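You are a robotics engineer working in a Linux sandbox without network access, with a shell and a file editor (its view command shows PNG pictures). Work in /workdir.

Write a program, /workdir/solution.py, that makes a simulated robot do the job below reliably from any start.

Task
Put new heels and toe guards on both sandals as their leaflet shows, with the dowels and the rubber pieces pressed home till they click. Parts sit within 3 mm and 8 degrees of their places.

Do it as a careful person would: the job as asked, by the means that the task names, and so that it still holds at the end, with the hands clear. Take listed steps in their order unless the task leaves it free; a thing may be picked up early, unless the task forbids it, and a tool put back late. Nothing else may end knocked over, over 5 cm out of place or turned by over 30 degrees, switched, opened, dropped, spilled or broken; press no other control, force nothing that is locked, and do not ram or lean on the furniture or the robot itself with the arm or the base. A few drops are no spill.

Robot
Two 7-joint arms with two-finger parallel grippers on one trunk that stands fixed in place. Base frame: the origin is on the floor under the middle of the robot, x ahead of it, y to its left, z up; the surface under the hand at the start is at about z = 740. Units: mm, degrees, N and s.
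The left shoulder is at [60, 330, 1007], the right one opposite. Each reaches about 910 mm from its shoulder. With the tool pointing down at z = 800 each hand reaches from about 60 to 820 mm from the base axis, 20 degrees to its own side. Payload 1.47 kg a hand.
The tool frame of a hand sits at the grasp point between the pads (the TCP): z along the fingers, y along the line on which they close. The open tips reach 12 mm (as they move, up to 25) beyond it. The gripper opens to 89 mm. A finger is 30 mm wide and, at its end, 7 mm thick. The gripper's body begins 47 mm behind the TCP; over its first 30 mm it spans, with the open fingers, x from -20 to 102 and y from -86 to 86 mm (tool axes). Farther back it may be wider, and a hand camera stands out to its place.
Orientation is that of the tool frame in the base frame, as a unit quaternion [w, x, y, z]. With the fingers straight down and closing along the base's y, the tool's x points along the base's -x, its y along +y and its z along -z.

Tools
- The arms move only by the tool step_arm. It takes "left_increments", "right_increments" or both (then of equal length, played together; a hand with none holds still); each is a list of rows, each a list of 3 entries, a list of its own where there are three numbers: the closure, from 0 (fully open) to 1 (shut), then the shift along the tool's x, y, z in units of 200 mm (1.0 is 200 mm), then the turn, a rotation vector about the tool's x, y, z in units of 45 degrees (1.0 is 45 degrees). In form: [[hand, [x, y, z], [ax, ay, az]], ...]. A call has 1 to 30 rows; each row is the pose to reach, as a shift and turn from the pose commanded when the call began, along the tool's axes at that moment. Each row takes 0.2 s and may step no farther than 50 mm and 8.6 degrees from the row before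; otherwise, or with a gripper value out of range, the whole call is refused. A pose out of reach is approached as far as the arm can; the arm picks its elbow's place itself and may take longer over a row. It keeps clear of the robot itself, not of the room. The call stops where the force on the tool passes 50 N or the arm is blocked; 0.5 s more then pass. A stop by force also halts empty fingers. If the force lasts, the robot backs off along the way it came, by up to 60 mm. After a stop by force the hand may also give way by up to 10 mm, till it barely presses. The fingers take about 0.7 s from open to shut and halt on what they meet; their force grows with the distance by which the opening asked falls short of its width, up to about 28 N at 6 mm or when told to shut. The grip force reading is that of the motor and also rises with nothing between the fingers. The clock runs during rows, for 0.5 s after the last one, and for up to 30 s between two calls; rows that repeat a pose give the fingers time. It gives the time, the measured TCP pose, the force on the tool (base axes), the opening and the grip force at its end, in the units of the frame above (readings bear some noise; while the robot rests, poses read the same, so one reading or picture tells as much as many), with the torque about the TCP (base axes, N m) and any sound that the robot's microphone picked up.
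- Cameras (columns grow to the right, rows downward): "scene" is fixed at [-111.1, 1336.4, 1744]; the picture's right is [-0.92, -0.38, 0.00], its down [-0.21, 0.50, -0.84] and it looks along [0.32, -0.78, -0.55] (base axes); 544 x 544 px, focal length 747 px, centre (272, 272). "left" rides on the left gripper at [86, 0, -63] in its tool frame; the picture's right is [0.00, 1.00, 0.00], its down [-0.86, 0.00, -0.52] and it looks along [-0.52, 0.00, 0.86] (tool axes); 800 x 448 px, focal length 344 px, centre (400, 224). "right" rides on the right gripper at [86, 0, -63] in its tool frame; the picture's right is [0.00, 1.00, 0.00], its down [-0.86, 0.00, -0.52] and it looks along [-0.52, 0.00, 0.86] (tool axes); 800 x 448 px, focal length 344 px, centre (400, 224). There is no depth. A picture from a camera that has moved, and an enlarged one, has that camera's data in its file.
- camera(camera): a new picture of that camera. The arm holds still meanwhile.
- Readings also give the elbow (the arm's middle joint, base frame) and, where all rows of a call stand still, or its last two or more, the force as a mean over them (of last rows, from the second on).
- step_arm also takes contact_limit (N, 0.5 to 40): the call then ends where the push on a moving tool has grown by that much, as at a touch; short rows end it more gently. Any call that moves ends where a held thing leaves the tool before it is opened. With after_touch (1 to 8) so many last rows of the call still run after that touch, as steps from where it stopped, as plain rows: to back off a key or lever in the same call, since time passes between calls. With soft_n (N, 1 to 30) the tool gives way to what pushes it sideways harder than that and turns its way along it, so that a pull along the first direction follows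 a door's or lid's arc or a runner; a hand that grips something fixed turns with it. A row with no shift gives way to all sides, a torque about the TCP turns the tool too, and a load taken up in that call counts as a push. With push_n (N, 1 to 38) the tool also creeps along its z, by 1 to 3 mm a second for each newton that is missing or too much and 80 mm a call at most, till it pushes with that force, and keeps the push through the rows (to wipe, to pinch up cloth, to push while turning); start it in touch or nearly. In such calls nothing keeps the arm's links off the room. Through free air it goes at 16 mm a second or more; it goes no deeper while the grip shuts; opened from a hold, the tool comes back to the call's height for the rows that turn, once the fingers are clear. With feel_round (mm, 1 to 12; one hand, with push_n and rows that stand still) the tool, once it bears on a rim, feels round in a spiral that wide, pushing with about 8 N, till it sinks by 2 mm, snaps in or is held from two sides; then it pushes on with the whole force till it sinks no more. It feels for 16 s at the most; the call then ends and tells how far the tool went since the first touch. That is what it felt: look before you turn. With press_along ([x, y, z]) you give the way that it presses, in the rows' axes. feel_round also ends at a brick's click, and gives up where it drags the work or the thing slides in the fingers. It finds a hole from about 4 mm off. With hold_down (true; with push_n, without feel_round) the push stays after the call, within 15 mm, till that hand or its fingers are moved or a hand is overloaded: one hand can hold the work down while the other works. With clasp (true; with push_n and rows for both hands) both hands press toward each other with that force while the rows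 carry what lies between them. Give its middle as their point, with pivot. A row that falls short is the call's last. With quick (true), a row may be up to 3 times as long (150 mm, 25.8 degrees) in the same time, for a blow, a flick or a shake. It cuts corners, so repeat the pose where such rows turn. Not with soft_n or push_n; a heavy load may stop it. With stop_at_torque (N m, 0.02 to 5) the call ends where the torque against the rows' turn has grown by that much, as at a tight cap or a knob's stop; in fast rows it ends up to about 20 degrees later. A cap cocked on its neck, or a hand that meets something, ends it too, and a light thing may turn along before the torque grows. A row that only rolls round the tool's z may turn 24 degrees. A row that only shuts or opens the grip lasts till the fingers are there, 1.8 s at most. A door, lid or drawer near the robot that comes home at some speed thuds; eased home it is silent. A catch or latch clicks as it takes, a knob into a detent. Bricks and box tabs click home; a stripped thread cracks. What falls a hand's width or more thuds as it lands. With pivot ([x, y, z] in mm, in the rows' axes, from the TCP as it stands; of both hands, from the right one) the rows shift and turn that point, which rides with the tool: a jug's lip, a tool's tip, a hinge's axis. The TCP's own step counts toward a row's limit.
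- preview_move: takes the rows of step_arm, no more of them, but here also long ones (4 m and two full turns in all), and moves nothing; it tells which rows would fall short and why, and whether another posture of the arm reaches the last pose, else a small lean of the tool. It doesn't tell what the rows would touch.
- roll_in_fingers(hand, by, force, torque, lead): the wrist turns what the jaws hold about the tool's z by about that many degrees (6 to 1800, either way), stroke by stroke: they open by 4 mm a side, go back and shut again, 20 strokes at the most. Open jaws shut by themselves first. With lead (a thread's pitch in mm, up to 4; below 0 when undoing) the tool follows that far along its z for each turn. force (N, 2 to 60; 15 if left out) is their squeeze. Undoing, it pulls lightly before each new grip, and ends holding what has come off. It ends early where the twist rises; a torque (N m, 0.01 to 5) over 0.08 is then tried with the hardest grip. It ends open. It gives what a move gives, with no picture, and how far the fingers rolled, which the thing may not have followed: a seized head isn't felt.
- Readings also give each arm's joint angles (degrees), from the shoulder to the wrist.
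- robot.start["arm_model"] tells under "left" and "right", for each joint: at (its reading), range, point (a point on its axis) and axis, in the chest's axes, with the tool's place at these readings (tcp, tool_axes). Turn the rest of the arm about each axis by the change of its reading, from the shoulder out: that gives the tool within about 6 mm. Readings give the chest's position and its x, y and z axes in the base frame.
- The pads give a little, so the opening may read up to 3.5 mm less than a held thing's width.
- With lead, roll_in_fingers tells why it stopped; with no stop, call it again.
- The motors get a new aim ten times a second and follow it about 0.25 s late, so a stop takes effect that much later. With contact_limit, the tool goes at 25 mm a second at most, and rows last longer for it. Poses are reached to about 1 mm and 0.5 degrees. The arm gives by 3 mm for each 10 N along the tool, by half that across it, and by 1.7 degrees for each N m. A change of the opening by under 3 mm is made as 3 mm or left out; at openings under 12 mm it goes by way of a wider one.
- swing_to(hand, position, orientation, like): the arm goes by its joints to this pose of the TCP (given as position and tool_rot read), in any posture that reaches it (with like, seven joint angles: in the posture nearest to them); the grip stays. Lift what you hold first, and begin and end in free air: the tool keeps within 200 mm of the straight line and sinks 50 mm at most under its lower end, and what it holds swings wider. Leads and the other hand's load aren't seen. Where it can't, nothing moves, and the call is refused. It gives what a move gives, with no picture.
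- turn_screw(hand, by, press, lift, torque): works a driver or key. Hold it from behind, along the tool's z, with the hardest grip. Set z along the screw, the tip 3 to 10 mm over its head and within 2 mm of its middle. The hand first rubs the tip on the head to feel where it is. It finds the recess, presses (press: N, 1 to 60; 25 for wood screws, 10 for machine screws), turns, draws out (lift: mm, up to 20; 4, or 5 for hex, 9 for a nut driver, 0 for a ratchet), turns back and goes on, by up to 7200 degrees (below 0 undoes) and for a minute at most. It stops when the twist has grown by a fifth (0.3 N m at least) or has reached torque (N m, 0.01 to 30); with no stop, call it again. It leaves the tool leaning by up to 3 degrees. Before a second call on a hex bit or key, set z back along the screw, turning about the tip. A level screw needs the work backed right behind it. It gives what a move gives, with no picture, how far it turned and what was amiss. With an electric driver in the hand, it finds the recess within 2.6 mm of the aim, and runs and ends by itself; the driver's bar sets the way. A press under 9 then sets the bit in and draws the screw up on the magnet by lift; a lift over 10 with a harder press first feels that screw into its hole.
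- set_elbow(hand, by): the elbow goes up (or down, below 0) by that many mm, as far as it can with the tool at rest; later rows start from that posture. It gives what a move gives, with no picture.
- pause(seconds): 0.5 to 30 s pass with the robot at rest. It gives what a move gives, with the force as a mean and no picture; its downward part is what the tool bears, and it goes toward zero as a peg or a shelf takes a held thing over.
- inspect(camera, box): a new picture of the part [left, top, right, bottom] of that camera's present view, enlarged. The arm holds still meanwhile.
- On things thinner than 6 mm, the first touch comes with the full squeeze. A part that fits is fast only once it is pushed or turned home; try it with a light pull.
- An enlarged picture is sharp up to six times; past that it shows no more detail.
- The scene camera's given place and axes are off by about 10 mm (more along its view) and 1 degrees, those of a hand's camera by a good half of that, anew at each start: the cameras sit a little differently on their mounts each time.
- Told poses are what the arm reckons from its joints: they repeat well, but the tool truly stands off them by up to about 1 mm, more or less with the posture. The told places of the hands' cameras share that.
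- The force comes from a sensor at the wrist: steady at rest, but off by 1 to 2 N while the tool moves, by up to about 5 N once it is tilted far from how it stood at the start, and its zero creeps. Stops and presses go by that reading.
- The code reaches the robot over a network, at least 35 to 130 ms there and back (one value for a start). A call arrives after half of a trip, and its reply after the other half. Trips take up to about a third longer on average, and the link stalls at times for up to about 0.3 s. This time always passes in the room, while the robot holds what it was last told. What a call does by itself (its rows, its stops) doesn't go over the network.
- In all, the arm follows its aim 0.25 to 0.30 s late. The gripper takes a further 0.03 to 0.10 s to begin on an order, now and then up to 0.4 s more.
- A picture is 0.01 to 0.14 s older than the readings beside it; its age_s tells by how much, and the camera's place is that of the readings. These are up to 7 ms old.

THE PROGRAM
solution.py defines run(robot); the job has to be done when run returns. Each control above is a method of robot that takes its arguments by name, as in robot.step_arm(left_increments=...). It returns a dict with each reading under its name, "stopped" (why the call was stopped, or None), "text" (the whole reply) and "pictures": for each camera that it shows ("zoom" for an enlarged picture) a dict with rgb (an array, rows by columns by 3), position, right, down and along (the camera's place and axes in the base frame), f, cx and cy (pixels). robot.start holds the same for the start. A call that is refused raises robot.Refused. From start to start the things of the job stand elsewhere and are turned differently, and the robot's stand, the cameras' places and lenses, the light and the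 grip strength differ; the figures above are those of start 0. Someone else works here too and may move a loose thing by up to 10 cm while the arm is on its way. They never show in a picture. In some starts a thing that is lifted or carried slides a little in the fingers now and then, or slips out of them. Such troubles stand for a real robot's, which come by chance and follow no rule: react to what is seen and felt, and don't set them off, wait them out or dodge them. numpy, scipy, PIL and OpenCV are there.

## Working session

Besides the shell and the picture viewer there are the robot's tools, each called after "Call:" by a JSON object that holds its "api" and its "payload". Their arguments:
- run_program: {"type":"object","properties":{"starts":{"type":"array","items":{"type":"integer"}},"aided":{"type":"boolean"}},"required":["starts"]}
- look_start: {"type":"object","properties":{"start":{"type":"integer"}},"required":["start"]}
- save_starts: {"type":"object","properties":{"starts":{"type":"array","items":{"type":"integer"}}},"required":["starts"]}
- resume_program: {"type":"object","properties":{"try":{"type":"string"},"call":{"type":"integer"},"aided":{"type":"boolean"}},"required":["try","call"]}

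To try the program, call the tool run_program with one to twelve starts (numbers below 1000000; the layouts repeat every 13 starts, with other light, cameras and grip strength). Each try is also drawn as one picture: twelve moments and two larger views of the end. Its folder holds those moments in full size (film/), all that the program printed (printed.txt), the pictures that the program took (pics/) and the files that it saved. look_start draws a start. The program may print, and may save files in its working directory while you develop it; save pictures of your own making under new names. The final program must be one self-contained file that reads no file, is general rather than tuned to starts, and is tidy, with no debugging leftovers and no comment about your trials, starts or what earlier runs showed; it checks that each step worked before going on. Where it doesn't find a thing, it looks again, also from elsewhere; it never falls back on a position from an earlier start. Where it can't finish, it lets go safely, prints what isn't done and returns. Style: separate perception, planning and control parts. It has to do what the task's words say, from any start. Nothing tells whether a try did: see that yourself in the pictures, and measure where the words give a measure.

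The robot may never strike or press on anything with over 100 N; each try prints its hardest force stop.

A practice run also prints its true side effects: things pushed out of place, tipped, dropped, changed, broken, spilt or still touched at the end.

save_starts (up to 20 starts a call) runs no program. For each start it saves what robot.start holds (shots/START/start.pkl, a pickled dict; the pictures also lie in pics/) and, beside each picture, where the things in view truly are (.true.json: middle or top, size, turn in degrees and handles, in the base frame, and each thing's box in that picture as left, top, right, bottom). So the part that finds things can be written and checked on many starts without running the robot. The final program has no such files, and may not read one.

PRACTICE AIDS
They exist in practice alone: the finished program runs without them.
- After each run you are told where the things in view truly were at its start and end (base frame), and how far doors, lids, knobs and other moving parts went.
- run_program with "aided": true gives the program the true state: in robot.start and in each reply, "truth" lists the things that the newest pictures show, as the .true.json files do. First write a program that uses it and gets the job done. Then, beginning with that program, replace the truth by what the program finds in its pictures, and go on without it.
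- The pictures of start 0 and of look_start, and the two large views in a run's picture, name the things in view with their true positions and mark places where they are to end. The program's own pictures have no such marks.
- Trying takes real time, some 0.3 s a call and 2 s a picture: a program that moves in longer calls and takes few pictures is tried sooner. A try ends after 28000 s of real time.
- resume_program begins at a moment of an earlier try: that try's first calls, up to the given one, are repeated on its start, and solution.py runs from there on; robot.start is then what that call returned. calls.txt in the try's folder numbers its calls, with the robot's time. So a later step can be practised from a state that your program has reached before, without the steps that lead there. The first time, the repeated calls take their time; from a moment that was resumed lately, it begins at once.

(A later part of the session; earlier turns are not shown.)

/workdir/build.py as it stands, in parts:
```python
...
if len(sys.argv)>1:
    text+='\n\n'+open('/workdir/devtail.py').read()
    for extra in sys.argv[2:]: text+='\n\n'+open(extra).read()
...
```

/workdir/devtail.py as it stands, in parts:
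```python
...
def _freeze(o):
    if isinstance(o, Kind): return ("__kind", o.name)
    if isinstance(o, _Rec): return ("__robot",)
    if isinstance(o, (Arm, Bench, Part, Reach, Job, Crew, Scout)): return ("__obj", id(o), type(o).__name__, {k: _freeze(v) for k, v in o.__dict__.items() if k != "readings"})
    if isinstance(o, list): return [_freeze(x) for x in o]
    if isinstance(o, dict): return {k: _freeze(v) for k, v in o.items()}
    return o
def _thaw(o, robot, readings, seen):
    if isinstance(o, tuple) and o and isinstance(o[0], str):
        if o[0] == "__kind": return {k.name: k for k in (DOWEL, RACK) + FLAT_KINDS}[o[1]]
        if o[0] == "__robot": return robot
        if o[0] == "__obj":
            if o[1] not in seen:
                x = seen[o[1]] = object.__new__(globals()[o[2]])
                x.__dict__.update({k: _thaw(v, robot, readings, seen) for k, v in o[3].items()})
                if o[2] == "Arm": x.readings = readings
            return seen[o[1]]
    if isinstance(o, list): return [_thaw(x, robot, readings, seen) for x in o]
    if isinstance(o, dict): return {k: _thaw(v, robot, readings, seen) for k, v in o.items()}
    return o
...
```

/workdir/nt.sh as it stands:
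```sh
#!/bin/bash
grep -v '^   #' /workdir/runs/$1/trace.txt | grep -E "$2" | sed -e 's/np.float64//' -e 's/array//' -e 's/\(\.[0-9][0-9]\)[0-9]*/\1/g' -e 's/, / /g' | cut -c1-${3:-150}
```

Call:
{"api": "run_program", "payload": {"starts": [200,201,202,203,204,205,206,207,208,209,210,211], "aided": true}}

```text
start 200: the program crashed; ended at 524 s after 322 calls; force stops 0; side effects: none; picture: runs/027_start200/film.png
truly, at the start (base frame, mm): heel lift middle [274.0, 200.0, 744.0], turned 146.0 degrees; heel block middle [434.0, 188.0, 755.0], turned -91.0 degrees; heel lift middle [359.0, 161.0, 744.0], turned -89.0 degrees; heel block middle [573.0, 168.0, 755.0], turned -13.0 degrees; dowel middle [240.0, 63.0, 773.0], turned -94.0 degrees; dowel middle [237.0, 18.0, 773.0], turned -94.0 degrees; heel tip middle [403.0, -169.0, 745.0], turned -63.0 degrees; toe guard middle [251.0, -148.0, 745.0], turned 101.0 degrees; dowel middle [234.0, -27.0, 773.0], turned -94.0 degrees; dowel middle [231.0, -72.0, 773.0], turned -94.0 degrees; heel tip middle [566.0, -180.0, 745.0], turned -26.0 degrees; toe guard middle [323.0, -145.0, 745.0], turned -2.0 degrees; phone middle [410.0, 350.0, 779.0], turned -90.0 degrees; foam cover middle [480.0, 315.0, 766.0], turned -90.0 degrees; upper pole middle [550.0, 305.0, 781.0], turned -90.0 degrees; microphone middle [480.0, 395.0, 786.0], turned -90.0 degrees
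truly, at the end (base frame, mm): heel lift middle [378.0, 50.0, 819.0], turned -90.0 degrees; heel block middle [378.0, 49.0, 838.0], turned -89.0 degrees; heel lift middle [379.0, -71.0, 819.0], turned -90.0 degrees; heel block middle [379.0, -70.0, 838.0], turned -90.0 degrees; dowel middle [380.0, -81.0, 831.0], turned -90.0 degrees; dowel middle [380.0, -59.0, 831.0], turned -90.0 degrees; heel tip middle [379.0, 50.0, 859.0], turned -90.0 degrees; toe guard middle [559.0, 50.0, 858.0], turned -90.0 degrees; dowel middle [380.0, 39.0, 831.0], turned -90.0 degrees; dowel middle [380.0, 61.0, 831.0], turned -90.0 degrees; heel tip middle [379.0, -70.0, 859.0], turned -90.0 degrees; toe guard middle [559.0, -70.0, 858.0], turned -90.0 degrees; microphone middle [480.0, 395.0, 786.0], turned -90.0 degrees; ring light base middle [440.0, 550.0, 756.0], turned -90.0 degrees; lower pole middle [550.0, 395.0, 789.0], turned -90.0 degrees; phone middle [410.0, 350.0, 779.0], turned -90.0 degrees
All parts are on.
Traceback (most recent call last):
  File "solution.py", line 2345, in run
    _pickle.dump(_LOG, open("log.pkl", "wb"))
    ~~~~~~~~~~~~^^^^^^^^^^^^^^^^^^^^^^^^^^^^^
_pickle.PicklingError: Can't pickle <class '<run_path>.Kind'>: import of module '<run_path>' failed

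start 201: the program crashed; ended at 584 s after 347 calls; force stops 0; side effects: none; picture: runs/027_start201/film.png
truly, at the start (base frame, mm): heel lift middle [311.0, 53.0, 744.0], turned 71.0 degrees; heel block middle [421.0, 50.0, 755.0], turned -122.0 degrees; heel lift middle [302.0, 151.0, 744.0], turned -147.0 degrees; heel block middle [509.0, 54.0, 755.0], turned -85.0 degrees; dowel middle [281.0, -21.0, 773.0], turned -78.0 degrees; dowel middle [291.0, -65.0, 773.0], turned -78.0 degrees; heel tip middle [431.0, -300.0, 745.0], turned -149.0 degrees; toe guard middle [290.0, -293.0, 745.0], turned -155.0 degrees; dowel middle [300.0, -109.0, 773.0], turned -78.0 degrees; dowel middle [310.0, -153.0, 773.0], turned -78.0 degrees; heel tip middle [529.0, -291.0, 745.0], turned -140.0 degrees; toe guard middle [358.0, -264.0, 745.0], turned -91.0 degrees; dowel block middle [296.0, -87.0, 751.0], turned -78.0 degrees; phone middle [410.0, 250.0, 779.0], turned -90.0 degrees; foam cover middle [480.0, 215.0, 766.0], turned -90.0 degrees; battery pack middle [300.0, 250.0, 751.0], turned -90.0 degrees
truly, at the end (base frame, mm): heel lift middle [378.0, -50.0, 819.0], turned -90.0 degrees; heel block middle [379.0, -51.0, 838.0], turned -89.0 degrees; heel lift middle [378.0, -170.0, 819.0], turned -90.0 degrees; heel block middle [378.0, -171.0, 838.0], turned -90.0 degrees; dowel middle [380.0, -159.0, 831.0], turned -90.0 degrees; heel tip middle [379.0, -170.0, 859.0], turned -90.0 degrees; toe guard middle [559.0, -170.0, 858.0], turned -90.0 degrees; dowel middle [380.0, -181.0, 831.0], turned -120.0 degrees; heel tip middle [379.0, -50.0, 859.0], turned -90.0 degrees; toe guard middle [559.0, -50.0, 858.0], turned -90.0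 degrees; ring light base middle [440.0, 450.0, 756.0], turned -90.0 degrees; microphone middle [480.0, 295.0, 786.0], turned -90.0 degrees; lower pole middle [550.0, 295.0, 789.0], turned -90.0 degrees; phone arm middle [306.0, 641.0, 753.0], turned -90.0 degrees; ring light leaflet middle [734.0, 450.0, 873.0], turned -90.0 degrees; phone middle [410.0, 250.0, 779.0], turned -90.0 degrees
heel lift on the left sandal: something is in the fingers' way to the heel lift
All parts are on.
Traceback (most recent call last):
  File "solution.py", line 2345, in run
    _pickle.dump(_LOG, open("log.pkl", "wb"))
    ~~~~~~~~~~~~^^^^^^^^^^^^^^^^^^^^^^^^^^^^^
_pickle.PicklingError: Can't pickle <class '<run_path>.Kind'>: import of module '<run_path>' failed

start 202: the program crashed; ended at 825 s after 424 calls; force stops 1, the hardest at 50 N; side effects: none; picture: runs/027_start202/film.png
truly, at the start (base frame, mm): heel lift middle [288.0, 195.0, 744.0], turned -5.0 degrees; heel block middle [599.0, 174.0, 755.0], turned 64.0 degrees; heel lift middle [413.0, 206.0, 744.0], turned -115.0 degrees; heel block middle [623.0, 266.0, 755.0], turned -161.0 degrees; dowel middle [338.0, 109.0, 773.0], turned -92.0 degrees; dowel middle [337.0, 64.0, 773.0], turned -92.0 degrees; heel tip middle [444.0, -113.0, 745.0], turned 6.0 degrees; toe guard middle [362.0, -167.0, 745.0], turned -1.0 degrees; dowel middle [335.0, 19.0, 773.0], turned -92.0 degrees; dowel middle [334.0, -26.0, 773.0], turned -92.0 degrees; heel tip middle [562.0, -160.0, 745.0], turned 62.0 degrees; toe guard middle [290.0, -88.0, 745.0], turned -87.0 degrees; phone middle [460.0, 400.0, 779.0], turned -90.0 degrees; foam cover middle [530.0, 365.0, 766.0], turned -90.0 degrees; battery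 pack middle [350.0, 400.0, 751.0], turned -90.0 degrees; microphone middle [530.0, 445.0, 786.0], turned -90.0 degrees
truly, at the end (base frame, mm): heel lift middle [428.0, -20.0, 819.0], turned -90.0 degrees; heel block middle [429.0, 100.0, 838.0], turned -90.0 degrees; heel lift middle [428.0, 100.0, 819.0], turned -90.0 degrees; heel block middle [429.0, -20.0, 838.0], turned -90.0 degrees; dowel middle [430.0, -31.0, 831.0], turned -90.0 degrees; dowel middle [430.0, -9.0, 831.0], turned -90.0 degrees; heel tip middle [429.0, -20.0, 859.0], turned -90.0 degrees; toe guard middle [610.0, 100.0, 858.0], turned -90.0 degrees; dowel middle [430.0, 89.0, 831.0], turned -90.0 degrees; dowel middle [430.0, 111.0, 831.0], turned -90.0 degrees; heel tip middle [429.0, 100.0, 859.0], turned -90.0 degrees; ring light parts board middle [530.0, 400.0, 752.0], turned -90.0 degrees; upper pole middle [600.0, 355.0, 781.0], turned -90.0 degrees; ring light leaflet middle [784.0, 600.0, 873.0], turned -90.0 degrees
heel lift on the right sandal: the fingers shut to 18.7 mm, not to 56.2
heel lift on the right sandal: it left the fingers
heel lift on the right sandal: it left the fingers
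All parts are on.
Traceback (most recent call last):
  File "solution.py", line 2345, in run
    _pickle.dump(_LOG, open("log.pkl", "wb"))
    ~~~~~~~~~~~~^^^^^^^^^^^^^^^^^^^^^^^^^^^^^
_pickle.PicklingError: Can't pickle <class '<run_path>.Kind'>: import of module '<run_path>' failed

start 203: the program crashed; ended at 647 s after 358 calls; force stops 0; side effects: none; picture: runs/027_start203/film.png
truly, at the start (base frame, mm): heel lift middle [297.0, 138.0, 744.0], turned 92.0 degrees; heel block middle [447.0, 193.0, 755.0], turned 112.0 degrees; heel lift middle [327.0, 248.0, 744.0], turned -177.0 degrees; heel block middle [546.0, 137.0, 755.0], turned 129.0 degrees; dowel middle [288.0, 52.0, 773.0], turned -97.0 degrees; dowel middle [283.0, 7.0, 773.0], turned -97.0 degrees; heel tip middle [627.0, -228.0, 745.0], turned 98.0 degrees; toe guard middle [448.0, -182.0, 745.0], turned 40.0 degrees; dowel middle [277.0, -38.0, 773.0], turned -97.0 degrees; dowel middle [271.0, -82.0, 773.0], turned -97.0 degrees; heel tip middle [532.0, -148.0, 745.0], turned -117.0 degrees; toe guard middle [551.0, -219.0, 745.0], turned -169.0 degrees; dowel block middle [280.0, -15.0, 751.0], turned -97.0 degrees; phone middle [410.0, 350.0, 779.0], turned -90.0 degrees; foam cover middle [480.0, 315.0, 766.0], turned -90.0 degrees; upper pole middle [550.0, 305.0, 781.0], turned -90.0 degrees
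truly, at the end (base frame, mm): heel lift middle [378.0, 49.0, 819.0], turned -90.0 degrees; heel block middle [379.0, 50.0, 838.0], turned -90.0 degrees; heel lift middle [378.0, -70.0, 819.0], turned -91.0 degrees; heel block middle [379.0, -71.0, 838.0], turned -90.0 degrees; dowel middle [380.0, -81.0, 831.0], turned -90.0 degrees; dowel middle [380.0, -59.0, 831.0], turned -90.0 degrees; heel tip middle [379.0, 50.0, 859.0], turned -90.0 degrees; toe guard middle [559.0, -70.0, 858.0], turned -91.0 degrees; dowel middle [380.0, 39.0, 831.0], turned -90.0 degrees; dowel middle [380.0, 61.0, 831.0], turned -104.0 degrees; heel tip middle [379.0, -70.0, 859.0], turned -90.0 degrees; toe guard middle [559.0, 50.0, 858.0], turned -90.0 degrees; ring light parts board middle [480.0, 350.0, 752.0], turned -90.0 degrees; upper pole middle [550.0, 305.0, 781.0], turned -90.0 degrees; ring light leaflet middle [734.0, 550.0, 873.0], turned -90.0 degrees
heel block on the left sandal: the fingers shut to 0.0 mm, not to 55.1
All parts are on.
Traceback (most recent call last):
  File "solution.py", line 2345, in run
    _pickle.dump(_LOG, open("log.pkl", "wb"))
    ~~~~~~~~~~~~^^^^^^^^^^^^^^^^^^^^^^^^^^^^^
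_pickle.PicklingError: Can't pickle <class '<run_path>.Kind'>: import of module '<run_path>' failed

start 204: the program crashed; ended at 540 s after 337 calls; force stops 0; side effects: none; picture: runs/027_start204/film.png
truly, at the start (base frame, mm): heel lift middle [301.0, 238.0, 744.0], turned 65.0 degrees; heel block middle [263.0, 154.0, 755.0], turned -77.0 degrees; heel lift middle [349.0, 148.0, 744.0], turned -135.0 degrees; heel block middle [453.0, 181.0, 755.0], turned -29.0 degrees; dowel middle [274.0, 65.0, 773.0], turned -89.0 degrees; dowel middle [275.0, 20.0, 773.0], turned -89.0 degrees; heel tip middle [457.0, -218.0, 745.0], turned -25.0 degrees; toe guard middle [242.0, -155.0, 745.0], turned 36.0 degrees; dowel middle [276.0, -25.0, 773.0], turned -89.0 degrees; dowel middle [277.0, -70.0, 773.0], turned -89.0 degrees; heel tip middle [543.0, -191.0, 745.0], turned 16.0 degrees; toe guard middle [327.0, -185.0, 745.0], turned -174.0 degrees; phone middle [410.0, 350.0, 779.0], turned -90.0 degrees; foam cover middle [480.0, 315.0, 766.0], turned -90.0 degrees; upper pole middle [550.0, 305.0, 781.0], turned -90.0 degrees; microphone middle [480.0, 395.0, 786.0], turned -90.0 degrees
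truly, at the end (base frame, mm): heel lift middle [378.0, 49.0, 819.0], turned -90.0 degrees; heel block middle [379.0, -70.0, 838.0], turned -90.0 degrees; heel lift middle [379.0, -71.0, 819.0], turned -90.0 degrees; heel block middle [379.0, 49.0, 838.0], turned -90.0 degrees; dowel middle [380.0, -81.0, 831.0], turned -90.0 degrees; dowel middle [380.0, -59.0, 831.0], turned -90.0 degrees; heel tip middle [379.0, 50.0, 859.0], turned -90.0 degrees; toe guard middle [559.0, -70.0, 858.0], turned -90.0 degrees; dowel middle [380.0, 39.0, 831.0], turned -90.0 degrees; dowel middle [380.0, 61.0, 831.0], turned -90.0 degrees; heel tip middle [379.0, -70.0, 859.0], turned -90.0 degrees; toe guard middle [560.0, 50.0, 858.0], turned -91.0 degrees; microphone middle [480.0, 395.0, 786.0], turned -90.0 degrees; ring light base middle [440.0, 550.0, 756.0], turned -90.0 degrees; lower pole middle [550.0, 395.0, 789.0], turned -90.0 degrees; phone middle [410.0, 350.0, 779.0], turned -90.0 degrees
All parts are on.
Traceback (most recent call last):
  File "solution.py", line 2345, in run
    _pickle.dump(_LOG, open("log.pkl", "wb"))
    ~~~~~~~~~~~~^^^^^^^^^^^^^^^^^^^^^^^^^^^^^
_pickle.PicklingError: Can't pickle <class '<run_path>.Kind'>: import of module '<run_path>' failed

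start 205: the program crashed; ended at 4869 s after 1708 calls; force stops 0; side effects: sd tip0 on the floor; picture: runs/027_start205/film.png
truly, at the start (base frame, mm): heel lift middle [413.0, 109.0, 744.0], turned -138.0 degrees; heel block middle [555.0, 119.0, 755.0], turned 125.0 degrees; heel lift middle [439.0, 203.0, 744.0], turned -84.0 degrees; heel block middle [708.0, 104.0, 755.0], turned 108.0 degrees; dowel middle [425.0, 7.0, 773.0], turned -90.0 degrees; dowel middle [425.0, -38.0, 773.0], turned -90.0 degrees; heel tip middle [685.0, -199.0, 745.0], turned 52.0 degrees; toe guard middle [426.0, -190.0, 745.0], turned -149.0 degrees; dowel middle [425.0, -83.0, 773.0], turned -90.0 degrees; dowel middle [425.0, -128.0, 773.0], turned -90.0 degrees; heel tip middle [638.0, -284.0, 745.0], turned 40.0 degrees; toe guard middle [512.0, -253.0, 745.0], turned -149.0 degrees; dowel block middle [425.0, -60.0, 751.0], turned -90.0 degrees; battery pack middle [450.0, 300.0, 751.0], turned -90.0 degrees; phone middle [560.0, 300.0, 779.0], turned -90.0 degrees; foam cover middle [630.0, 265.0, 766.0], turned -90.0 degrees
truly, at the end (base frame, mm): heel lift middle [528.0, 0.0, 819.0], turned -90.0 degrees; heel block middle [529.0, 0.0, 838.0], turned -90.0 degrees; heel lift middle [529.0, -120.0, 819.0], turned -90.0 degrees; heel block middle [529.0, -119.0, 838.0], turned -90.0 degrees; dowel middle [531.0, -131.0, 831.0], turned 103.0 degrees; dowel middle [531.0, -109.0, 831.0], turned -90.0 degrees; heel tip middle [-345.0, -606.0, 5.0], turned -40.0 degrees; toe guard middle [709.0, -120.0, 858.0], turned -90.0 degrees; heel tip middle [529.0, 0.0, 859.0], turned -90.0 degrees; toe guard middle [709.0, 0.0, 858.0], turned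 -90.0 degrees; ring light base middle [590.0, 500.0, 756.0], turned -90.0 degrees; phone middle [560.0, 300.0, 779.0], turned -90.0 degrees; battery pack middle [450.0, 300.0, 751.0], turned -90.0 degrees; lower pole middle [700.0, 345.0, 789.0], turned -90.0 degrees; ring light parts board middle [630.0, 300.0, 752.0], turned -90.0 degrees; upper pole middle [700.0, 255.0, 781.0], turned -90.0 degrees
dowel on the right sandal: it left the fingers
heel block on the left sandal: it left the fingers
heel tip on the right sandal: it left the fingers
heel tip on the right sandal: the fingers shut to 0.0 mm, not to 49.3
heel tip on the right sandal: no heel tip is to be seen where a hand can take it
heel tip on the right sandal: the fingers shut to 0.0 mm, not to 49.3
heel tip on the right sandal: the fingers shut to 0.0 mm, not to 46.7
heel tip on the right sandal: the heel tip is no longer where it was
heel tip on the right sandal: the fingers shut to 0.0 mm, not to 49.3
heel tip on the right sandal: the heel tip is no longer where it was
heel tip on the right sandal: the fingers shut to 0.0 mm, not to 10.0
heel tip on the right sandal: no heel tip is to be seen where a hand can take it
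heel tip on the right sandal: the fingers shut to 0.0 mm, not to 55.3
heel tip on the right sandal: no heel tip is to be seen where a hand can take it
Not done: heel tip on the right sandal
Traceback (most recent call last):
  File "solution.py", line 2345, in run
    _pickle.dump(_LOG, open("log.pkl", "wb"))
    ~~~~~~~~~~~~^^^^^^^^^^^^^^^^^^^^^^^^^^^^^
_pickle.PicklingError: Can't pickle <class '<run_path>.Kind'>: import of module '<run_path>' failed

start 206: the program crashed; ended at 582 s after 332 calls; force stops 0; side effects: none; picture: runs/027_start206/film.png
truly, at the start (base frame, mm): heel lift middle [262.0, 295.0, 744.0], turned 97.0 degrees; heel block middle [412.0, 199.0, 755.0], turned 41.0 degrees; heel lift middle [300.0, 200.0, 744.0], turned -21.0 degrees; heel block middle [537.0, 200.0, 755.0], turned 87.0 degrees; dowel middle [290.0, 70.0, 773.0], turned -89.0 degrees; dowel middle [291.0, 25.0, 773.0], turned -89.0 degrees; heel tip middle [487.0, -157.0, 745.0], turned 85.0 degrees; toe guard middle [248.0, -132.0, 745.0], turned -146.0 degrees; dowel middle [292.0, -20.0, 773.0], turned -89.0 degrees; dowel middle [293.0, -65.0, 773.0], turned -89.0 degrees; heel tip middle [565.0, -160.0, 745.0], turned 158.0 degrees; toe guard middle [326.0, -130.0, 745.0], turned -92.0 degrees; phone middle [410.0, 400.0, 779.0], turned -90.0 degrees; foam cover middle [480.0, 365.0, 766.0], turned -90.0 degrees; microphone middle [480.0, 445.0, 786.0], turned -90.0 degrees; battery pack middle [300.0, 400.0, 751.0], turned -90.0 degrees
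truly, at the end (base frame, mm): heel lift middle [379.0, -20.0, 819.0], turned -90.0 degrees; heel block middle [378.0, -20.0, 838.0], turned -90.0 degrees; heel lift middle [379.0, 99.0, 819.0], turned -89.0 degrees; heel block middle [379.0, 100.0, 838.0], turned -90.0 degrees; dowel middle [380.0, -9.0, 831.0], turned -90.0 degrees; dowel middle [380.0, 89.0, 831.0], turned -90.0 degrees; heel tip middle [379.0, -20.0, 859.0], turned -90.0 degrees; toe guard middle [559.0, -20.0, 858.0], turned -90.0 degrees; dowel middle [380.0, 111.0, 831.0], turned -90.0 degrees; dowel middle [380.0, -31.0, 831.0], turned -90.0 degrees; heel tip middle [379.0, 100.0, 859.0], turned -90.0 degrees; toe guard middle [559.0, 100.0, 858.0], turned -90.0 degrees; microphone middle [480.0, 445.0, 786.0], turned -90.0 degrees; phone middle [410.0, 400.0, 779.0], turned -90.0 degrees; lower pole middle [550.0, 445.0, 789.0], turned -90.0 degrees; foam cover middle [480.0, 365.0, 766.0], turned -90.0 degrees
All parts are on.
Traceback (most recent call last):
  File "solution.py", line 2345, in run
    _pickle.dump(_LOG, open("log.pkl", "wb"))
    ~~~~~~~~~~~~^^^^^^^^^^^^^^^^^^^^^^^^^^^^^
_pickle.PicklingError: Can't pickle <class '<run_path>.Kind'>: import of module '<run_path>' failed

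start 207: the program crashed; ended at 587 s after 330 calls; force stops 0; side effects: none; picture: runs/027_start207/film.png
truly, at the start (base frame, mm): heel lift middle [273.0, 220.0, 744.0], turned -39.0 degrees; heel block middle [387.0, 143.0, 755.0], turned 109.0 degrees; heel lift middle [288.0, 129.0, 744.0], turned -68.0 degrees; heel block middle [528.0, 193.0, 755.0], turned 77.0 degrees; dowel middle [289.0, 53.0, 773.0], turned -92.0 degrees; dowel middle [287.0, 8.0, 773.0], turned -92.0 degrees; heel tip middle [479.0, -185.0, 745.0], turned -101.0 degrees; toe guard middle [374.0, -218.0, 745.0], turned -69.0 degrees; dowel middle [286.0, -37.0, 773.0], turned -92.0 degrees; dowel middle [284.0, -82.0, 773.0], turned -92.0 degrees; heel tip middle [569.0, -225.0, 745.0], turned -147.0 degrees; toe guard middle [287.0, -192.0, 745.0], turned 76.0 degrees; phone middle [410.0, 350.0, 779.0], turned -90.0 degrees; foam cover middle [480.0, 315.0, 766.0], turned -90.0 degrees; upper pole middle [550.0, 305.0, 781.0], turned -90.0 degrees; microphone middle [480.0, 395.0, 786.0], turned -90.0 degrees
truly, at the end (base frame, mm): heel lift middle [378.0, -71.0, 819.0], turned -90.0 degrees; heel block middle [379.0, -70.0, 838.0], turned -90.0 degrees; heel lift middle [379.0, 50.0, 819.0], turned -90.0 degrees; heel block middle [378.0, 50.0, 838.0], turned -90.0 degrees; dowel middle [380.0, -81.0, 831.0], turned -90.0 degrees; dowel middle [380.0, -59.0, 831.0], turned -90.0 degrees; heel tip middle [379.0, 50.0, 859.0], turned -91.0 degrees; dowel middle [380.0, 39.0, 831.0], turned -90.0 degrees; dowel middle [380.0, 61.0, 831.0], turned -90.0 degrees; heel tip middle [379.0, -70.0, 859.0], turned -90.0 degrees; toe guard middle [559.0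, -70.0, 858.0], turned -90.0 degrees; ring light parts board middle [480.0, 350.0, 752.0], turned -90.0 degrees; battery pack middle [300.0, 350.0, 751.0], turned -90.0 degrees; ring light leaflet middle [734.0, 550.0, 873.0], turned -90.0 degrees
heel block on the right sandal: the fingers shut to 0.0 mm, not to 55.1
All parts are on.
Traceback (most recent call last):
  File "solution.py", line 2345, in run
    _pickle.dump(_LOG, open("log.pkl", "wb"))
    ~~~~~~~~~~~~^^^^^^^^^^^^^^^^^^^^^^^^^^^^^
_pickle.PicklingError: Can't pickle <class '<run_path>.Kind'>: import of module '<run_path>' failed

start 208: the program crashed; ended at 539 s after 328 calls; force stops 0; side effects: none; picture: runs/027_start208/film.png
truly, at the start (base frame, mm): heel lift middle [288.0, 224.0, 744.0], turned -175.0 degrees; heel block middle [456.0, 162.0, 755.0], turned 76.0 degrees; heel lift middle [375.0, 205.0, 744.0], turned -89.0 degrees; heel block middle [554.0, 141.0, 755.0], turned -158.0 degrees; dowel middle [287.0, 84.0, 773.0], turned -107.0 degrees; dowel middle [274.0, 41.0, 773.0], turned -107.0 degrees; heel tip middle [467.0, -194.0, 745.0], turned 81.0 degrees; toe guard middle [254.0, -150.0, 745.0], turned -116.0 degrees; dowel middle [261.0, -3.0, 773.0], turned -107.0 degrees; dowel middle [248.0, -46.0, 773.0], turned -107.0 degrees; heel tip middle [565.0, -199.0, 745.0], turned 15.0 degrees; toe guard middle [377.0, -165.0, 745.0], turned -108.0 degrees; sandal leaflet middle [730.0, -22.0, 873.0], turned -91.0 degrees; dowel block middle [267.0, 19.0, 751.0], turned -107.0 degrees; phone middle [410.0, 350.0, 779.0], turned -90.0 degrees; foam cover middle [480.0, 315.0, 766.0], turned -90.0 degrees
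truly, at the end (base frame, mm): heel lift middle [379.0, -70.0, 819.0], turned -90.0 degrees; heel block middle [378.0, 50.0, 838.0], turned -90.0 degrees; heel lift middle [378.0, 49.0, 819.0], turned -91.0 degrees; heel block middle [378.0, -70.0, 838.0], turned -91.0 degrees; dowel middle [380.0, -81.0, 831.0], turned -90.0 degrees; dowel middle [380.0, -59.0, 831.0], turned -90.0 degrees; heel tip middle [379.0, 50.0, 859.0], turned -89.0 degrees; toe guard middle [559.0, -70.0, 858.0], turned -90.0 degrees; dowel middle [380.0, 39.0, 831.0], turned -90.0 degrees; dowel middle [380.0, 61.0, 831.0], turned -90.0 degrees; heel tip middle [379.0, -70.0, 859.0], turned -90.0 degrees; toe guard middle [560.0, 50.0, 858.0], turned -90.0 degrees; microphone middle [480.0, 395.0, 786.0], turned -90.0 degrees; ring light base middle [440.0, 550.0, 756.0], turned -90.0 degrees; lower pole middle [550.0, 395.0, 789.0], turned -90.0 degrees; phone middle [410.0, 350.0, 779.0], turned -90.0 degrees
All parts are on.
Traceback (most recent call last):
  File "solution.py", line 2345, in run
    _pickle.dump(_LOG, open("log.pkl", "wb"))
    ~~~~~~~~~~~~^^^^^^^^^^^^^^^^^^^^^^^^^^^^^
_pickle.PicklingError: Can't pickle <class '<run_path>.Kind'>: import of module '<run_path>' failed

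start 209: the program crashed; ended at 550 s after 320 calls; force stops 0; side effects: none; picture: runs/027_start209/film.png
truly, at the start (base frame, mm): heel lift middle [409.0, 157.0, 744.0], turned -111.0 degrees; heel block middle [502.0, 147.0, 755.0], turned -82.0 degrees; heel lift middle [414.0, 245.0, 744.0], turned 16.0 degrees; heel block middle [649.0, 150.0, 755.0], turned 63.0 degrees; dowel middle [379.0, 59.0, 773.0], turned -104.0 degrees; dowel middle [368.0, 15.0, 773.0], turned -104.0 degrees; heel tip middle [541.0, -199.0, 745.0], turned -105.0 degrees; toe guard middle [427.0, -142.0, 745.0], turned -93.0 degrees; dowel middle [357.0, -28.0, 773.0], turned -104.0 degrees; dowel middle [346.0, -72.0, 773.0], turned -104.0 degrees; heel tip middle [662.0, -207.0, 745.0], turned 156.0 degrees; toe guard middle [462.0, -232.0, 745.0], turned 86.0 degrees; dowel block middle [362.0, -7.0, 751.0], turned -104.0 degrees; battery pack middle [400.0, 350.0, 751.0], turned -90.0 degrees; phone middle [510.0, 350.0, 779.0], turned -90.0 degrees; foam cover middle [580.0, 315.0, 766.0], turned -90.0 degrees
truly, at the end (base frame, mm): heel lift middle [479.0, 50.0, 819.0], turned -90.0 degrees; heel block middle [478.0, 49.0, 838.0], turned -90.0 degrees; heel lift middle [478.0, -71.0, 819.0], turned -90.0 degrees; heel block middle [479.0, -70.0, 838.0], turned -90.0 degrees; dowel middle [480.0, -81.0, 831.0], turned -90.0 degrees; dowel middle [480.0, -59.0, 831.0], turned -90.0 degrees; heel tip middle [479.0, 50.0, 859.0], turned -90.0 degrees; toe guard middle [659.0, -70.0, 858.0], turned -90.0 degrees; dowel middle [480.0, 39.0, 831.0], turned -58.0 degrees; dowel middle [480.0, 61.0, 831.0], turned -90.0 degrees; heel tip middle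 [479.0, -70.0, 859.0], turned -91.0 degrees; toe guard middle [659.0, 50.0, 858.0], turned -90.0 degrees; microphone middle [580.0, 395.0, 786.0], turned -90.0 degrees; ring light base middle [540.0, 550.0, 756.0], turned -90.0 degrees; phone middle [510.0, 350.0, 779.0], turned -90.0 degrees; battery pack middle [400.0, 350.0, 751.0], turned -90.0 degrees
All parts are on.
Traceback (most recent call last):
  File "solution.py", line 2345, in run
    _pickle.dump(_LOG, open("log.pkl", "wb"))
    ~~~~~~~~~~~~^^^^^^^^^^^^^^^^^^^^^^^^^^^^^
_pickle.PicklingError: Can't pickle <class '<run_path>.Kind'>: import of module '<run_path>' failed

start 210: the program crashed; ended at 530 s after 315 calls; force stops 0; side effects: none; picture: runs/027_start210/film.png
truly, at the start (base frame, mm): heel lift middle [379.0, 217.0, 744.0], turned 148.0 degrees; heel block middle [592.0, 195.0, 755.0], turned 135.0 degrees; heel lift middle [433.0, 131.0, 744.0], turned -78.0 degrees; heel block middle [682.0, 188.0, 755.0], turned -150.0 degrees; dowel middle [339.0, 90.0, 773.0], turned -88.0 degrees; dowel middle [340.0, 45.0, 773.0], turned -88.0 degrees; heel tip middle [694.0, -233.0, 745.0], turned -1.0 degrees; toe guard middle [525.0, -217.0, 745.0], turned 176.0 degrees; dowel middle [342.0, 0.0, 773.0], turned -88.0 degrees; dowel middle [343.0, -45.0, 773.0], turned -88.0 degrees; heel tip middle [449.0, -179.0, 745.0], turned 147.0 degrees; toe guard middle [598.0, -209.0, 745.0], turned -123.0 degrees; phone middle [510.0, 350.0, 779.0], turned -90.0 degrees; battery pack middle [400.0, 350.0, 751.0], turned -90.0 degrees; dowel block middle [341.0, 22.0, 751.0], turned -88.0 degrees; foam cover middle [580.0, 315.0, 766.0], turned -90.0 degrees
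truly, at the end (base frame, mm): heel lift middle [478.0, -70.0, 819.0], turned -90.0 degrees; heel block middle [478.0, -69.0, 838.0], turned -90.0 degrees; dowel middle [480.0, -81.0, 831.0], turned -90.0 degrees; dowel middle [480.0, -59.0, 831.0], turned -89.0 degrees; heel tip middle [479.0, -70.0, 859.0], turned -90.0 degrees; toe guard middle [659.0, -70.0, 858.0], turned -90.0 degrees; heel tip middle [479.0, 50.0, 859.0], turned -90.0 degrees; toe guard middle [660.0, 50.0, 858.0], turned -90.0 degrees; microphone middle [580.0, 395.0, 786.0], turned -90.0 degrees; phone middle [510.0, 350.0, 779.0], turned -90.0 degrees; battery pack middle [400.0, 350.0, 751.0], turned -90.0 degrees; lower pole middle [650.0, 395.0, 789.0], turned -90.0 degrees; ring light parts board middle [580.0, 350.0, 752.0], turned -90.0 degrees; ring light leaflet middle [834.0, 550.0, 873.0], turned -90.0 degrees
All parts are on.
Traceback (most recent call last):
  File "solution.py", line 2345, in run
    _pickle.dump(_LOG, open("log.pkl", "wb"))
    ~~~~~~~~~~~~^^^^^^^^^^^^^^^^^^^^^^^^^^^^^
_pickle.PicklingError: Can't pickle <class '<run_path>.Kind'>: import of module '<run_path>' failed

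start 211: the program crashed; ended at 580 s after 340 calls; force stops 0; side effects: none; picture: runs/027_start211/film.png
truly, at the start (base frame, mm): heel lift middle [255.0, 199.0, 744.0], turned -8.0 degrees; heel block middle [482.0, 148.0, 755.0], turned 5.0 degrees; heel lift middle [379.0, 177.0, 744.0], turned -39.0 degrees; heel block middle [563.0, 202.0, 755.0], turned -173.0 degrees; dowel middle [318.0, 78.0, 773.0], turned -91.0 degrees; dowel middle [317.0, 33.0, 773.0], turned -91.0 degrees; heel tip middle [405.0, -239.0, 745.0], turned -154.0 degrees; toe guard middle [236.0, -128.0, 745.0], turned -98.0 degrees; dowel middle [316.0, -12.0, 773.0], turned -91.0 degrees; dowel middle [315.0, -57.0, 773.0], turned -91.0 degrees; heel tip middle [587.0, -197.0, 745.0], turned 40.0 degrees; toe guard middle [497.0, -188.0, 745.0], turned -83.0 degrees; phone middle [410.0, 350.0, 779.0], turned -90.0 degrees; foam cover middle [480.0, 315.0, 766.0], turned -90.0 degrees; microphone middle [480.0, 395.0, 786.0], turned -90.0 degrees; upper pole middle [550.0, 305.0, 781.0], turned -90.0 degrees
truly, at the end (base frame, mm): heel lift middle [379.0, -70.0, 819.0], turned -90.0 degrees; heel block middle [379.0, -70.0, 838.0], turned -89.0 degrees; heel lift middle [378.0, 50.0, 819.0], turned -90.0 degrees; heel block middle [378.0, 50.0, 838.0], turned -90.0 degrees; dowel middle [380.0, -81.0, 831.0], turned -120.0 degrees; dowel middle [380.0, -59.0, 831.0], turned -165.0 degrees; heel tip middle [379.0, 50.0, 859.0], turned -90.0 degrees; toe guard middle [559.0, -70.0, 858.0], turned -89.0 degrees; dowel middle [380.0, 39.0, 831.0], turned -90.0 degrees; dowel middle [380.0, 61.0, 831.0], turned -135.0 degrees; heel tip middle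 [379.0, -70.0, 859.0], turned -90.0 degrees; toe guard middle [560.0, 50.0, 858.0], turned -90.0 degrees; microphone middle [480.0, 395.0, 786.0], turned -90.0 degrees; ring light base middle [440.0, 550.0, 756.0], turned -90.0 degrees; lower pole middle [550.0, 395.0, 789.0], turned -90.0 degrees; phone middle [410.0, 350.0, 779.0], turned -90.0 degrees
All parts are on.
Traceback (most recent call last):
  File "solution.py", line 2345, in run
    _pickle.dump(_LOG, open("log.pkl", "wb"))
    ~~~~~~~~~~~~^^^^^^^^^^^^^^^^^^^^^^^^^^^^^
_pickle.PicklingError: Can't pickle <class '<run_path>.Kind'>: import of module '<run_path>' failed
```

```bash
cd /workdir && python3 - <<'E'
s=open('devtail.py').read()
s=s.replace('''    if isinstance(o, list): return [_freeze(x) for x in o]
''','''    if isinstance(o, list): return [_freeze(x) for x in o]
    if type(o) is tuple: return ("__tuple", [_freeze(x) for x in o])
''').replace('''        if o[0] == "__robot": return robot
''','''        if o[0] == "__robot": return robot
        if o[0] == "__tuple": return tuple(_thaw(x, robot, readings, seen) for x in o[1])
''')
open('devtail.py','w').write(s)
E
grep -n -B7 -A3 "left the tool" runs/027_start205/trace.txt | grep -E "#|PLAN|HELD" | sed -e 's/np.float64//; s/array//' | cut -c1-150 | tail -9;  echo; grep -n -E "passed|50 N|force" runs/027_start202/trace.txt | grep -v "changed" | cut -c1-220 | head -3;  ./nt.sh 027_start202 "TROUBLE|PLAN heel lift|EXAMINE|HOLD|HANDOVER|LAY|CHECKP" 130 | sed -n '8,26p'
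```

```text
309-   #215 l 3 408.2 [554.5, 118.9, 805.7] F [0.4, -0.5, 0.1] w 61.2 j7 135.0 
439-   #300 r 18 590.4 [675.8, -225.7, 836.6] F [0.3, 0.3, 0.0] w 64.8 j7 80.0 
440-   #301 camera {'camera': 'right'}
442-   #302 r 1 591.6 [676.8, -226.0, 836.6] F [0.4, 0.4, -0.1] w 64.8 j7 78.0 
443-   #303 r 16 595.5 [676.6, -226.5, 766.2] F [0.2, -0.1, 0.0] w 64.8 j7 75.6 
444-   #304 r 1 597.1 [676.7, -226.6, 766.7] F [0.3, 0.1, 0.2] w 47.7 j7 75.6 
445-   #305 r 3 598.3 [676.2, -226.9, 790.8] F [0.3, 0.2, -0.6] w 47.7 j7 76.5 
446:   #306 r 22 603.2 [583.5, -189.4, 914.8] F [0.0, 0.2, 0.0] w 0.0 j7 -13.9 ['heard: thud', 'stopped in row 22 (right hand): the held thing left th
449-   #307 r 3 604.8 [583.7, -189.5, 914.9] F [0.1, 0.3, 0.0] w 56.1 j7 -13.9 ['heard: thud, thud, thud, thud']

225:   #156 l 1 267.0 [288.6, 194.1, 765.1] F [-0.6, 1.5, 3.0] w 18.7 j7 38.9 ['stops so far: 1, the hardest at 50 N', 'stopped in row 1 (left hand): the force on the tool passed its limit at 50 N (the readings are from 
226:   #157 l 1 268.2 [288.4, 194.2, 764.9] F [0.3, 0.4, 0.1] w 72.5 j7 38.9 ['stops so far: 1, the hardest at 50 N']
229:   #158 l 3 269.4 [288.5, 194.2, 765.0] F [0.3, 0.4, 0.2] w 72.5 j7 38.9 ['stops so far: 1, the hardest at 50 N']
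PLAN heel lift left [288.23 194.49 744.44] ((175.83) ([0. 0. 0.])) 56.2 0.51 False
TROUBLE Trouble('the fingers shut to 18.7 mm not to 56.2')
CHECKPOINT 157
EXAMINE heel lift [364.44 213.99 745.42] [364.56 214.22 744.44] tilt 0.0 0.89 False False
PLAN heel lift left [364.56 214.22 744.44] ((174.95) ([-4.52e-28 -9.98e-27  0.00e+00])) 56.2 0.0 False
TROUBLE Slipped('it left the fingers')
CHECKPOINT 178
EXAMINE heel lift [428.6 -19.78 817.32] [429.33 -21.68 815.98] tilt 0.0 0.42 False False
EXAMINE heel lift [385.64 136.21 755.35] [384.61 138.16 752.76] tilt 18.65 0.8 False False
PLAN heel lift right [384.61 138.16 752.76] ((-13.27) ([  4.41 -13.97   0.        ])) 56.2 6.33 True
HOLD [0.4 -0.52 -0.16 -0.51 -0.59 0.02] 0.89
LAY [375.25 205.29 740.12 -0.0 0.0 -0.09]
TROUBLE Slipped('it left the fingers')
CHECKPOINT 207
EXAMINE heel lift [450.77 218.86 742.17] [450.3 218.12 744.44] tilt 180.0 0.85 False False
PLAN heel lift left [450.3 218.12 744.44] ((-141.36) ([ 1.87e-04 -3.75e-20  0.00e+00])) 56.2 0.68 True
HOLD [-1.4 -0.6 0.03 -0.1 -0.27 0.04] 0.77
HANDOVER left ((-75.03) ([-23.23 -86.91   0.        ])) (np.float64(164.87) array([-86.84 -23.48   0.        ])) 53.24 3.12
HOLD [-0.27 -0.02 0.29 0.5 0.33 0.08] 0.92
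```

```bash
cd /workdir && ./nt.sh 027_start205 "EXAMINE heel tip|PLAN heel tip|TROUBLE" 200 | awk '/^EXAMINE/{n++; if ($(NF-2)>0.52 && $(NF-1)=="False" && $NF=="False") print "E",$7,$8,$9,$11,$12; next} /^PLAN/{print "P",$5,$6,$7} END{print n}' | tr '\n' ';' | cut -c1-2200; echo; for r in runs/027_*; do grep INSPECT $r/trace.txt | tail -4 | awk '{printf "%s %s %s %s | ",$4,$5,$6,$NF}'; grep -c PRESS $r/trace.txt; done | tr -d '[,'
```

```text
P [638.49 -284.02 744.99];P [685.42 -199.59 744.99];P [676.44 -226.02 744.99];E [530.34 -161.31 771.37] 63.4 0.55;E [518.68 -47.02 752.99] 0.0 0.54;E [528.01 -162.68 766.08] 89.99 0.55;E [505.91 -92.76 764.58] 53.89 0.54;E [524.63 -160.1 769.06] 60.49 0.56;E [620.33 47.29 769.72] 98.28 0.59;P [620.33 47.29 769.72];E [522.83 -45.61 762.75] 38.53 0.61;E [599.3 -58.07 858.76] 34.97 0.55;E [586.16 -53.15 797.56] 89.99 0.53;E [515.31 -152.81 751.3] 14.88 0.6;E [539.05 -163.6 773.65] 107.72 0.56;E [497.7 -140.62 772.18] 98.18 0.59;E [521.29 -48.96 761.05] 35.72 0.56;E [528.58 -162.08 769.84] 67.3 0.54;E [496.87 -129.07 769.0] 96.06 0.57;E [511.75 -147.07 771.17] 65.82 0.55;E [523.69 -159.5 769.0] 58.9 0.55;E [644.8 -55.17 769.88] 44.79 0.54;E [517.65 -45.61 752.99] 0.0 0.56;E [530.31 36.06 770.11] 52.06 0.61;P [530.31 36.06 770.11];E [616.89 47.93 773.21] 83.86 0.6;E [613.87 -54.37 830.73] 89.97 0.58;E [521.7 -48.85 761.05] 35.78 0.59;E [495.29 -27.44 767.39] 90.0 0.58;E [502.15 -53.91 771.65] 70.25 0.58;E [604.89 -52.12 862.25] 52.73 0.57;E [560.23 -65.67 830.07] 21.76 0.58;E [556.9 -45.88 817.5] 51.15 0.59;P [616.89 47.93 773.21];E [621.5 49.59 779.83] 92.09 0.53;E [518.51 -47.7 753.21] 0.0 0.59;E [608.66 -62.52 846.81] 22.33 0.6;E [516.25 -41.59 753.21] 0.0 0.58;E [527.82 -55.58 780.2] 104.18 0.53;P [608.66 -62.52 846.81];E [522.59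 -47.78 762.71] 36.92 0.53;E [609.16 -38.03 819.71] 109.31 0.56;E [528.56 -159.81 771.2] 61.68 0.6;E [611.23 46.04 772.88] 100.37 0.53;E [518.1 -153.55 752.99] 0.0 0.53;P [528.56 -159.81 771.2];E [518.76 -46.26 757.82] 28.68 0.56;E [522.64 -160.43 770.84] 60.87 0.57;E [515.55 -46.18 763.04] 51.08 0.59;E [497.93 -144.0 770.74] 98.9 0.54;E [525.25 40.61 767.78] 64.29 0.56;P [515.55 -46.18 763.04];E [516.91 -44.53 767.32] 31.18 0.59;E [601.49 -65.79 783.69] 90.0 0.53;E [517.45 -46.09 753.21] 0.0 0.58;E [623.58 44.32 771.32] 106.04 0.55;E [515.2 31.43 747.99] 0.0 0.55;E [503.79 -147.3 767.66] 62.41 0.6;E [502.45 -30.29 772.74] 105.41 0.55;P [503.79 -147.3 767.66];E [510.34 -44.28 761.16] 39.13 0.56;E [537.86 -161.96 772.44] 111.22 0.53;E [523.53 -48.86 766.49] 41.11 0.56;E [525.76 -159.08 768.7] 57.97 0.55;E [519.43 -44.82 765.12] 32.08 0.57;

0.17 -0.01 0.95 0.85 | -0.16 0.38 0.47 0.91 | -0.33 0.22 1.0 0.84 | -0.27 0.6 1.03 0.9 | 0
-0.07 0.66 1.14 0.91 | 0.21 0.99 0.74 0.93 | -0.35 1.02 0.59 0.9 | -0.26 1.36 0.55 0.89 | 0
-0.23 -0.06 0.57 0.94 | 0.5 0.42 1.44 0.89 | -0.23 0.01 1.15 0.91 | -0.06 0.39 0.64 0.92 | 0
0.38 -0.05 1.07 0.94 | 0.5 0.3 0.6 0.92 | 0.04 0.04 1.07 0.91 | -0.28 0.21 0.84 0.81 | 0
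0.45 0.23 0.87 0.82 | 0.51 1.01 1.7 0.85 | -0.07 0.62 0.05 0.9 | -0.05 0.56 0.71 0.89 | 0
-0.38 0.12 0.07 0.94 | 1.17 0.91 0.38 0.45 | -0.86 -0.09 1.11 0.9 | -1.62 0.77 2.82 0.92 | 0
0.08 -0.4 0.23 0.95 | 0.52 -0.11 1.41 0.92 | 0.06 -0.76 1.38 0.92 | -1.25 -0.08 4.18 0.95 | 1
0.57 -0.52 1.43 0.85 | 0.64 0.64 1.77 0.89 | -0.47 -0.08 0.68 0.89 | -0.35 0.33 0.85 0.91 | 0
0.32 -0.43 1.48 0.95 | 0.12 0.14 1.19 0.92 | -0.32 -0.48 1.52 0.87 | 0.14 -0.73 -0.89 0.87 | 0
0.13 -0.39 0.81 0.86 | 0.18 0.02 0.32 0.88 | 0.23 0.06 0.16 0.91 | 0.23 0.16 0.31 0.92 | 0
0.33 -0.07 1.31 0.96 | 0.46 0.24 1.38 0.89 | 0.1 -0.13 1.4 0.9 | 0.1 0.01 0.66 0.92 | 0
0.41 -0.11 1.37 0.94 | 0.47 0.45 1.16 0.94 | -0.08 0.01 1.28 0.89 | -0.36 0.12 1.09 0.89 | 1
```

```bash
cd /workdir; ls; wc -l src/*.py; cat build.py; cat sub.py; cat lint.py
```

```text
__pycache__
build.py
cal.pkl
calL.npy
calR.npy
devtail.py
ex
fallen.py
held.py
jt.py
lastpics.py
lint.py
nt.sh
off.py
old
pics
prof.py
prog.py
rows.pkl
runs
sheet.py
shots
slides.py
solution.py
src
start0
sub.py
surv.pkl
t.py
t10.py
t11.py
t12.py
t13.py
t14.py
t15.py
t16.py
t17.py
t2.py
t20.py
t21.py
t22.py
t23.py
t24.py
t25.py
t26.py
t27.py
t3.py
t30.py
t31.py
t32.py
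t33.py
t34.py
t4.py
t5.py
t6.py
t7.py
t8.py
t9.py
tr.sh
trace.txt
truth.py
vw.py
   387 src/a_geometry.py
   556 src/b_perception.py
   496 src/c_planning.py
   281 src/d_control.py
   203 src/e_scout.py
   364 src/f_job.py
  2287 total
import sys,glob,re
parts=sorted(glob.glob('/workdir/src/[a-z]_*.py'))
text=''.join(open(p).read().rstrip('\n')+'\n\n' for p in parts).rstrip('\n')+'\n'
open('/workdir/prog.py','w').write(text)
if len(sys.argv)>1:
    text+='\n\n'+open('/workdir/devtail.py').read()
    for extra in sys.argv[2:]: text+='\n\n'+open(extra).read()
else:
    text=''.join(l for l in text.splitlines(True) if not re.match(r'\s*(note|checkpoint)\(',l))
    assert '_six' not in text and 'note(' not in text
    compile(text,'solution.py','exec')
open('/workdir/solution.py','w').write(text)
print(len(text.splitlines()),'lines')
import glob
def sub(a,b):
    hits=[p for p in glob.glob('/workdir/src/*.py') if a in open(p).read()]
    assert len(hits)==1,(a,hits); s=open(hits[0]).read(); assert s.count(a)==1,(a,s.count(a)); open(hits[0],'w').write(s.replace(a,b))
import ast,re,sys
s=open('/workdir/solution.py').read(); t=ast.parse(s)
names=set()
for n in ast.walk(t):
    if isinstance(n,(ast.FunctionDef,ast.ClassDef)): names.add(n.name)
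    elif isinstance(n,ast.Name) and isinstance(n.ctx,ast.Store): names.add(n.id)
    elif isinstance(n,ast.alias): names.add(n.asname or n.name)
    elif isinstance(n,ast.arg): names.add(n.arg)
    elif isinstance(n,ast.Attribute) and isinstance(n.ctx,ast.Store): names.add(n.attr)
print('once:',[n for n in names if len(re.findall(r'\b%s\b'%n,s))<2])
import builtins
g={n.id for top in t.body for n in ast.walk(top) if isinstance(top,(ast.Assign,)) and isinstance(n,ast.Name)}|{top.name for top in t.body if hasattr(top,'name')}|{(a.asname or a.name) for top in t.body if isinstance(top,(ast.Import,ast.ImportFrom)) for a in top.names}|set(dir(builtins))
for f in [n for top in t.body for n in ([top] if isinstance(top,ast.FunctionDef) else top.body if isinstance(top,ast.ClassDef) else []) if isinstance(n,ast.FunctionDef)]:
    st={n.id for n in ast.walk(f) if isinstance(n,ast.Name) and isinstance(n.ctx,ast.Store)}|{n.arg for n in ast.walk(f) if isinstance(n,ast.arg)}|{n.name for n in ast.walk(f) if isinstance(n,(ast.FunctionDef,ast.ExceptHandler)) and n is not f}
    ld={n.id for n in ast.walk(f) if isinstance(n,ast.Name) and isinstance(n.ctx,ast.Load)}
    un=st-ld-{'_','self',None}; ud=ld-st-g
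    if un or ud: print(f.name,'unused',un,'undefined',ud)
```

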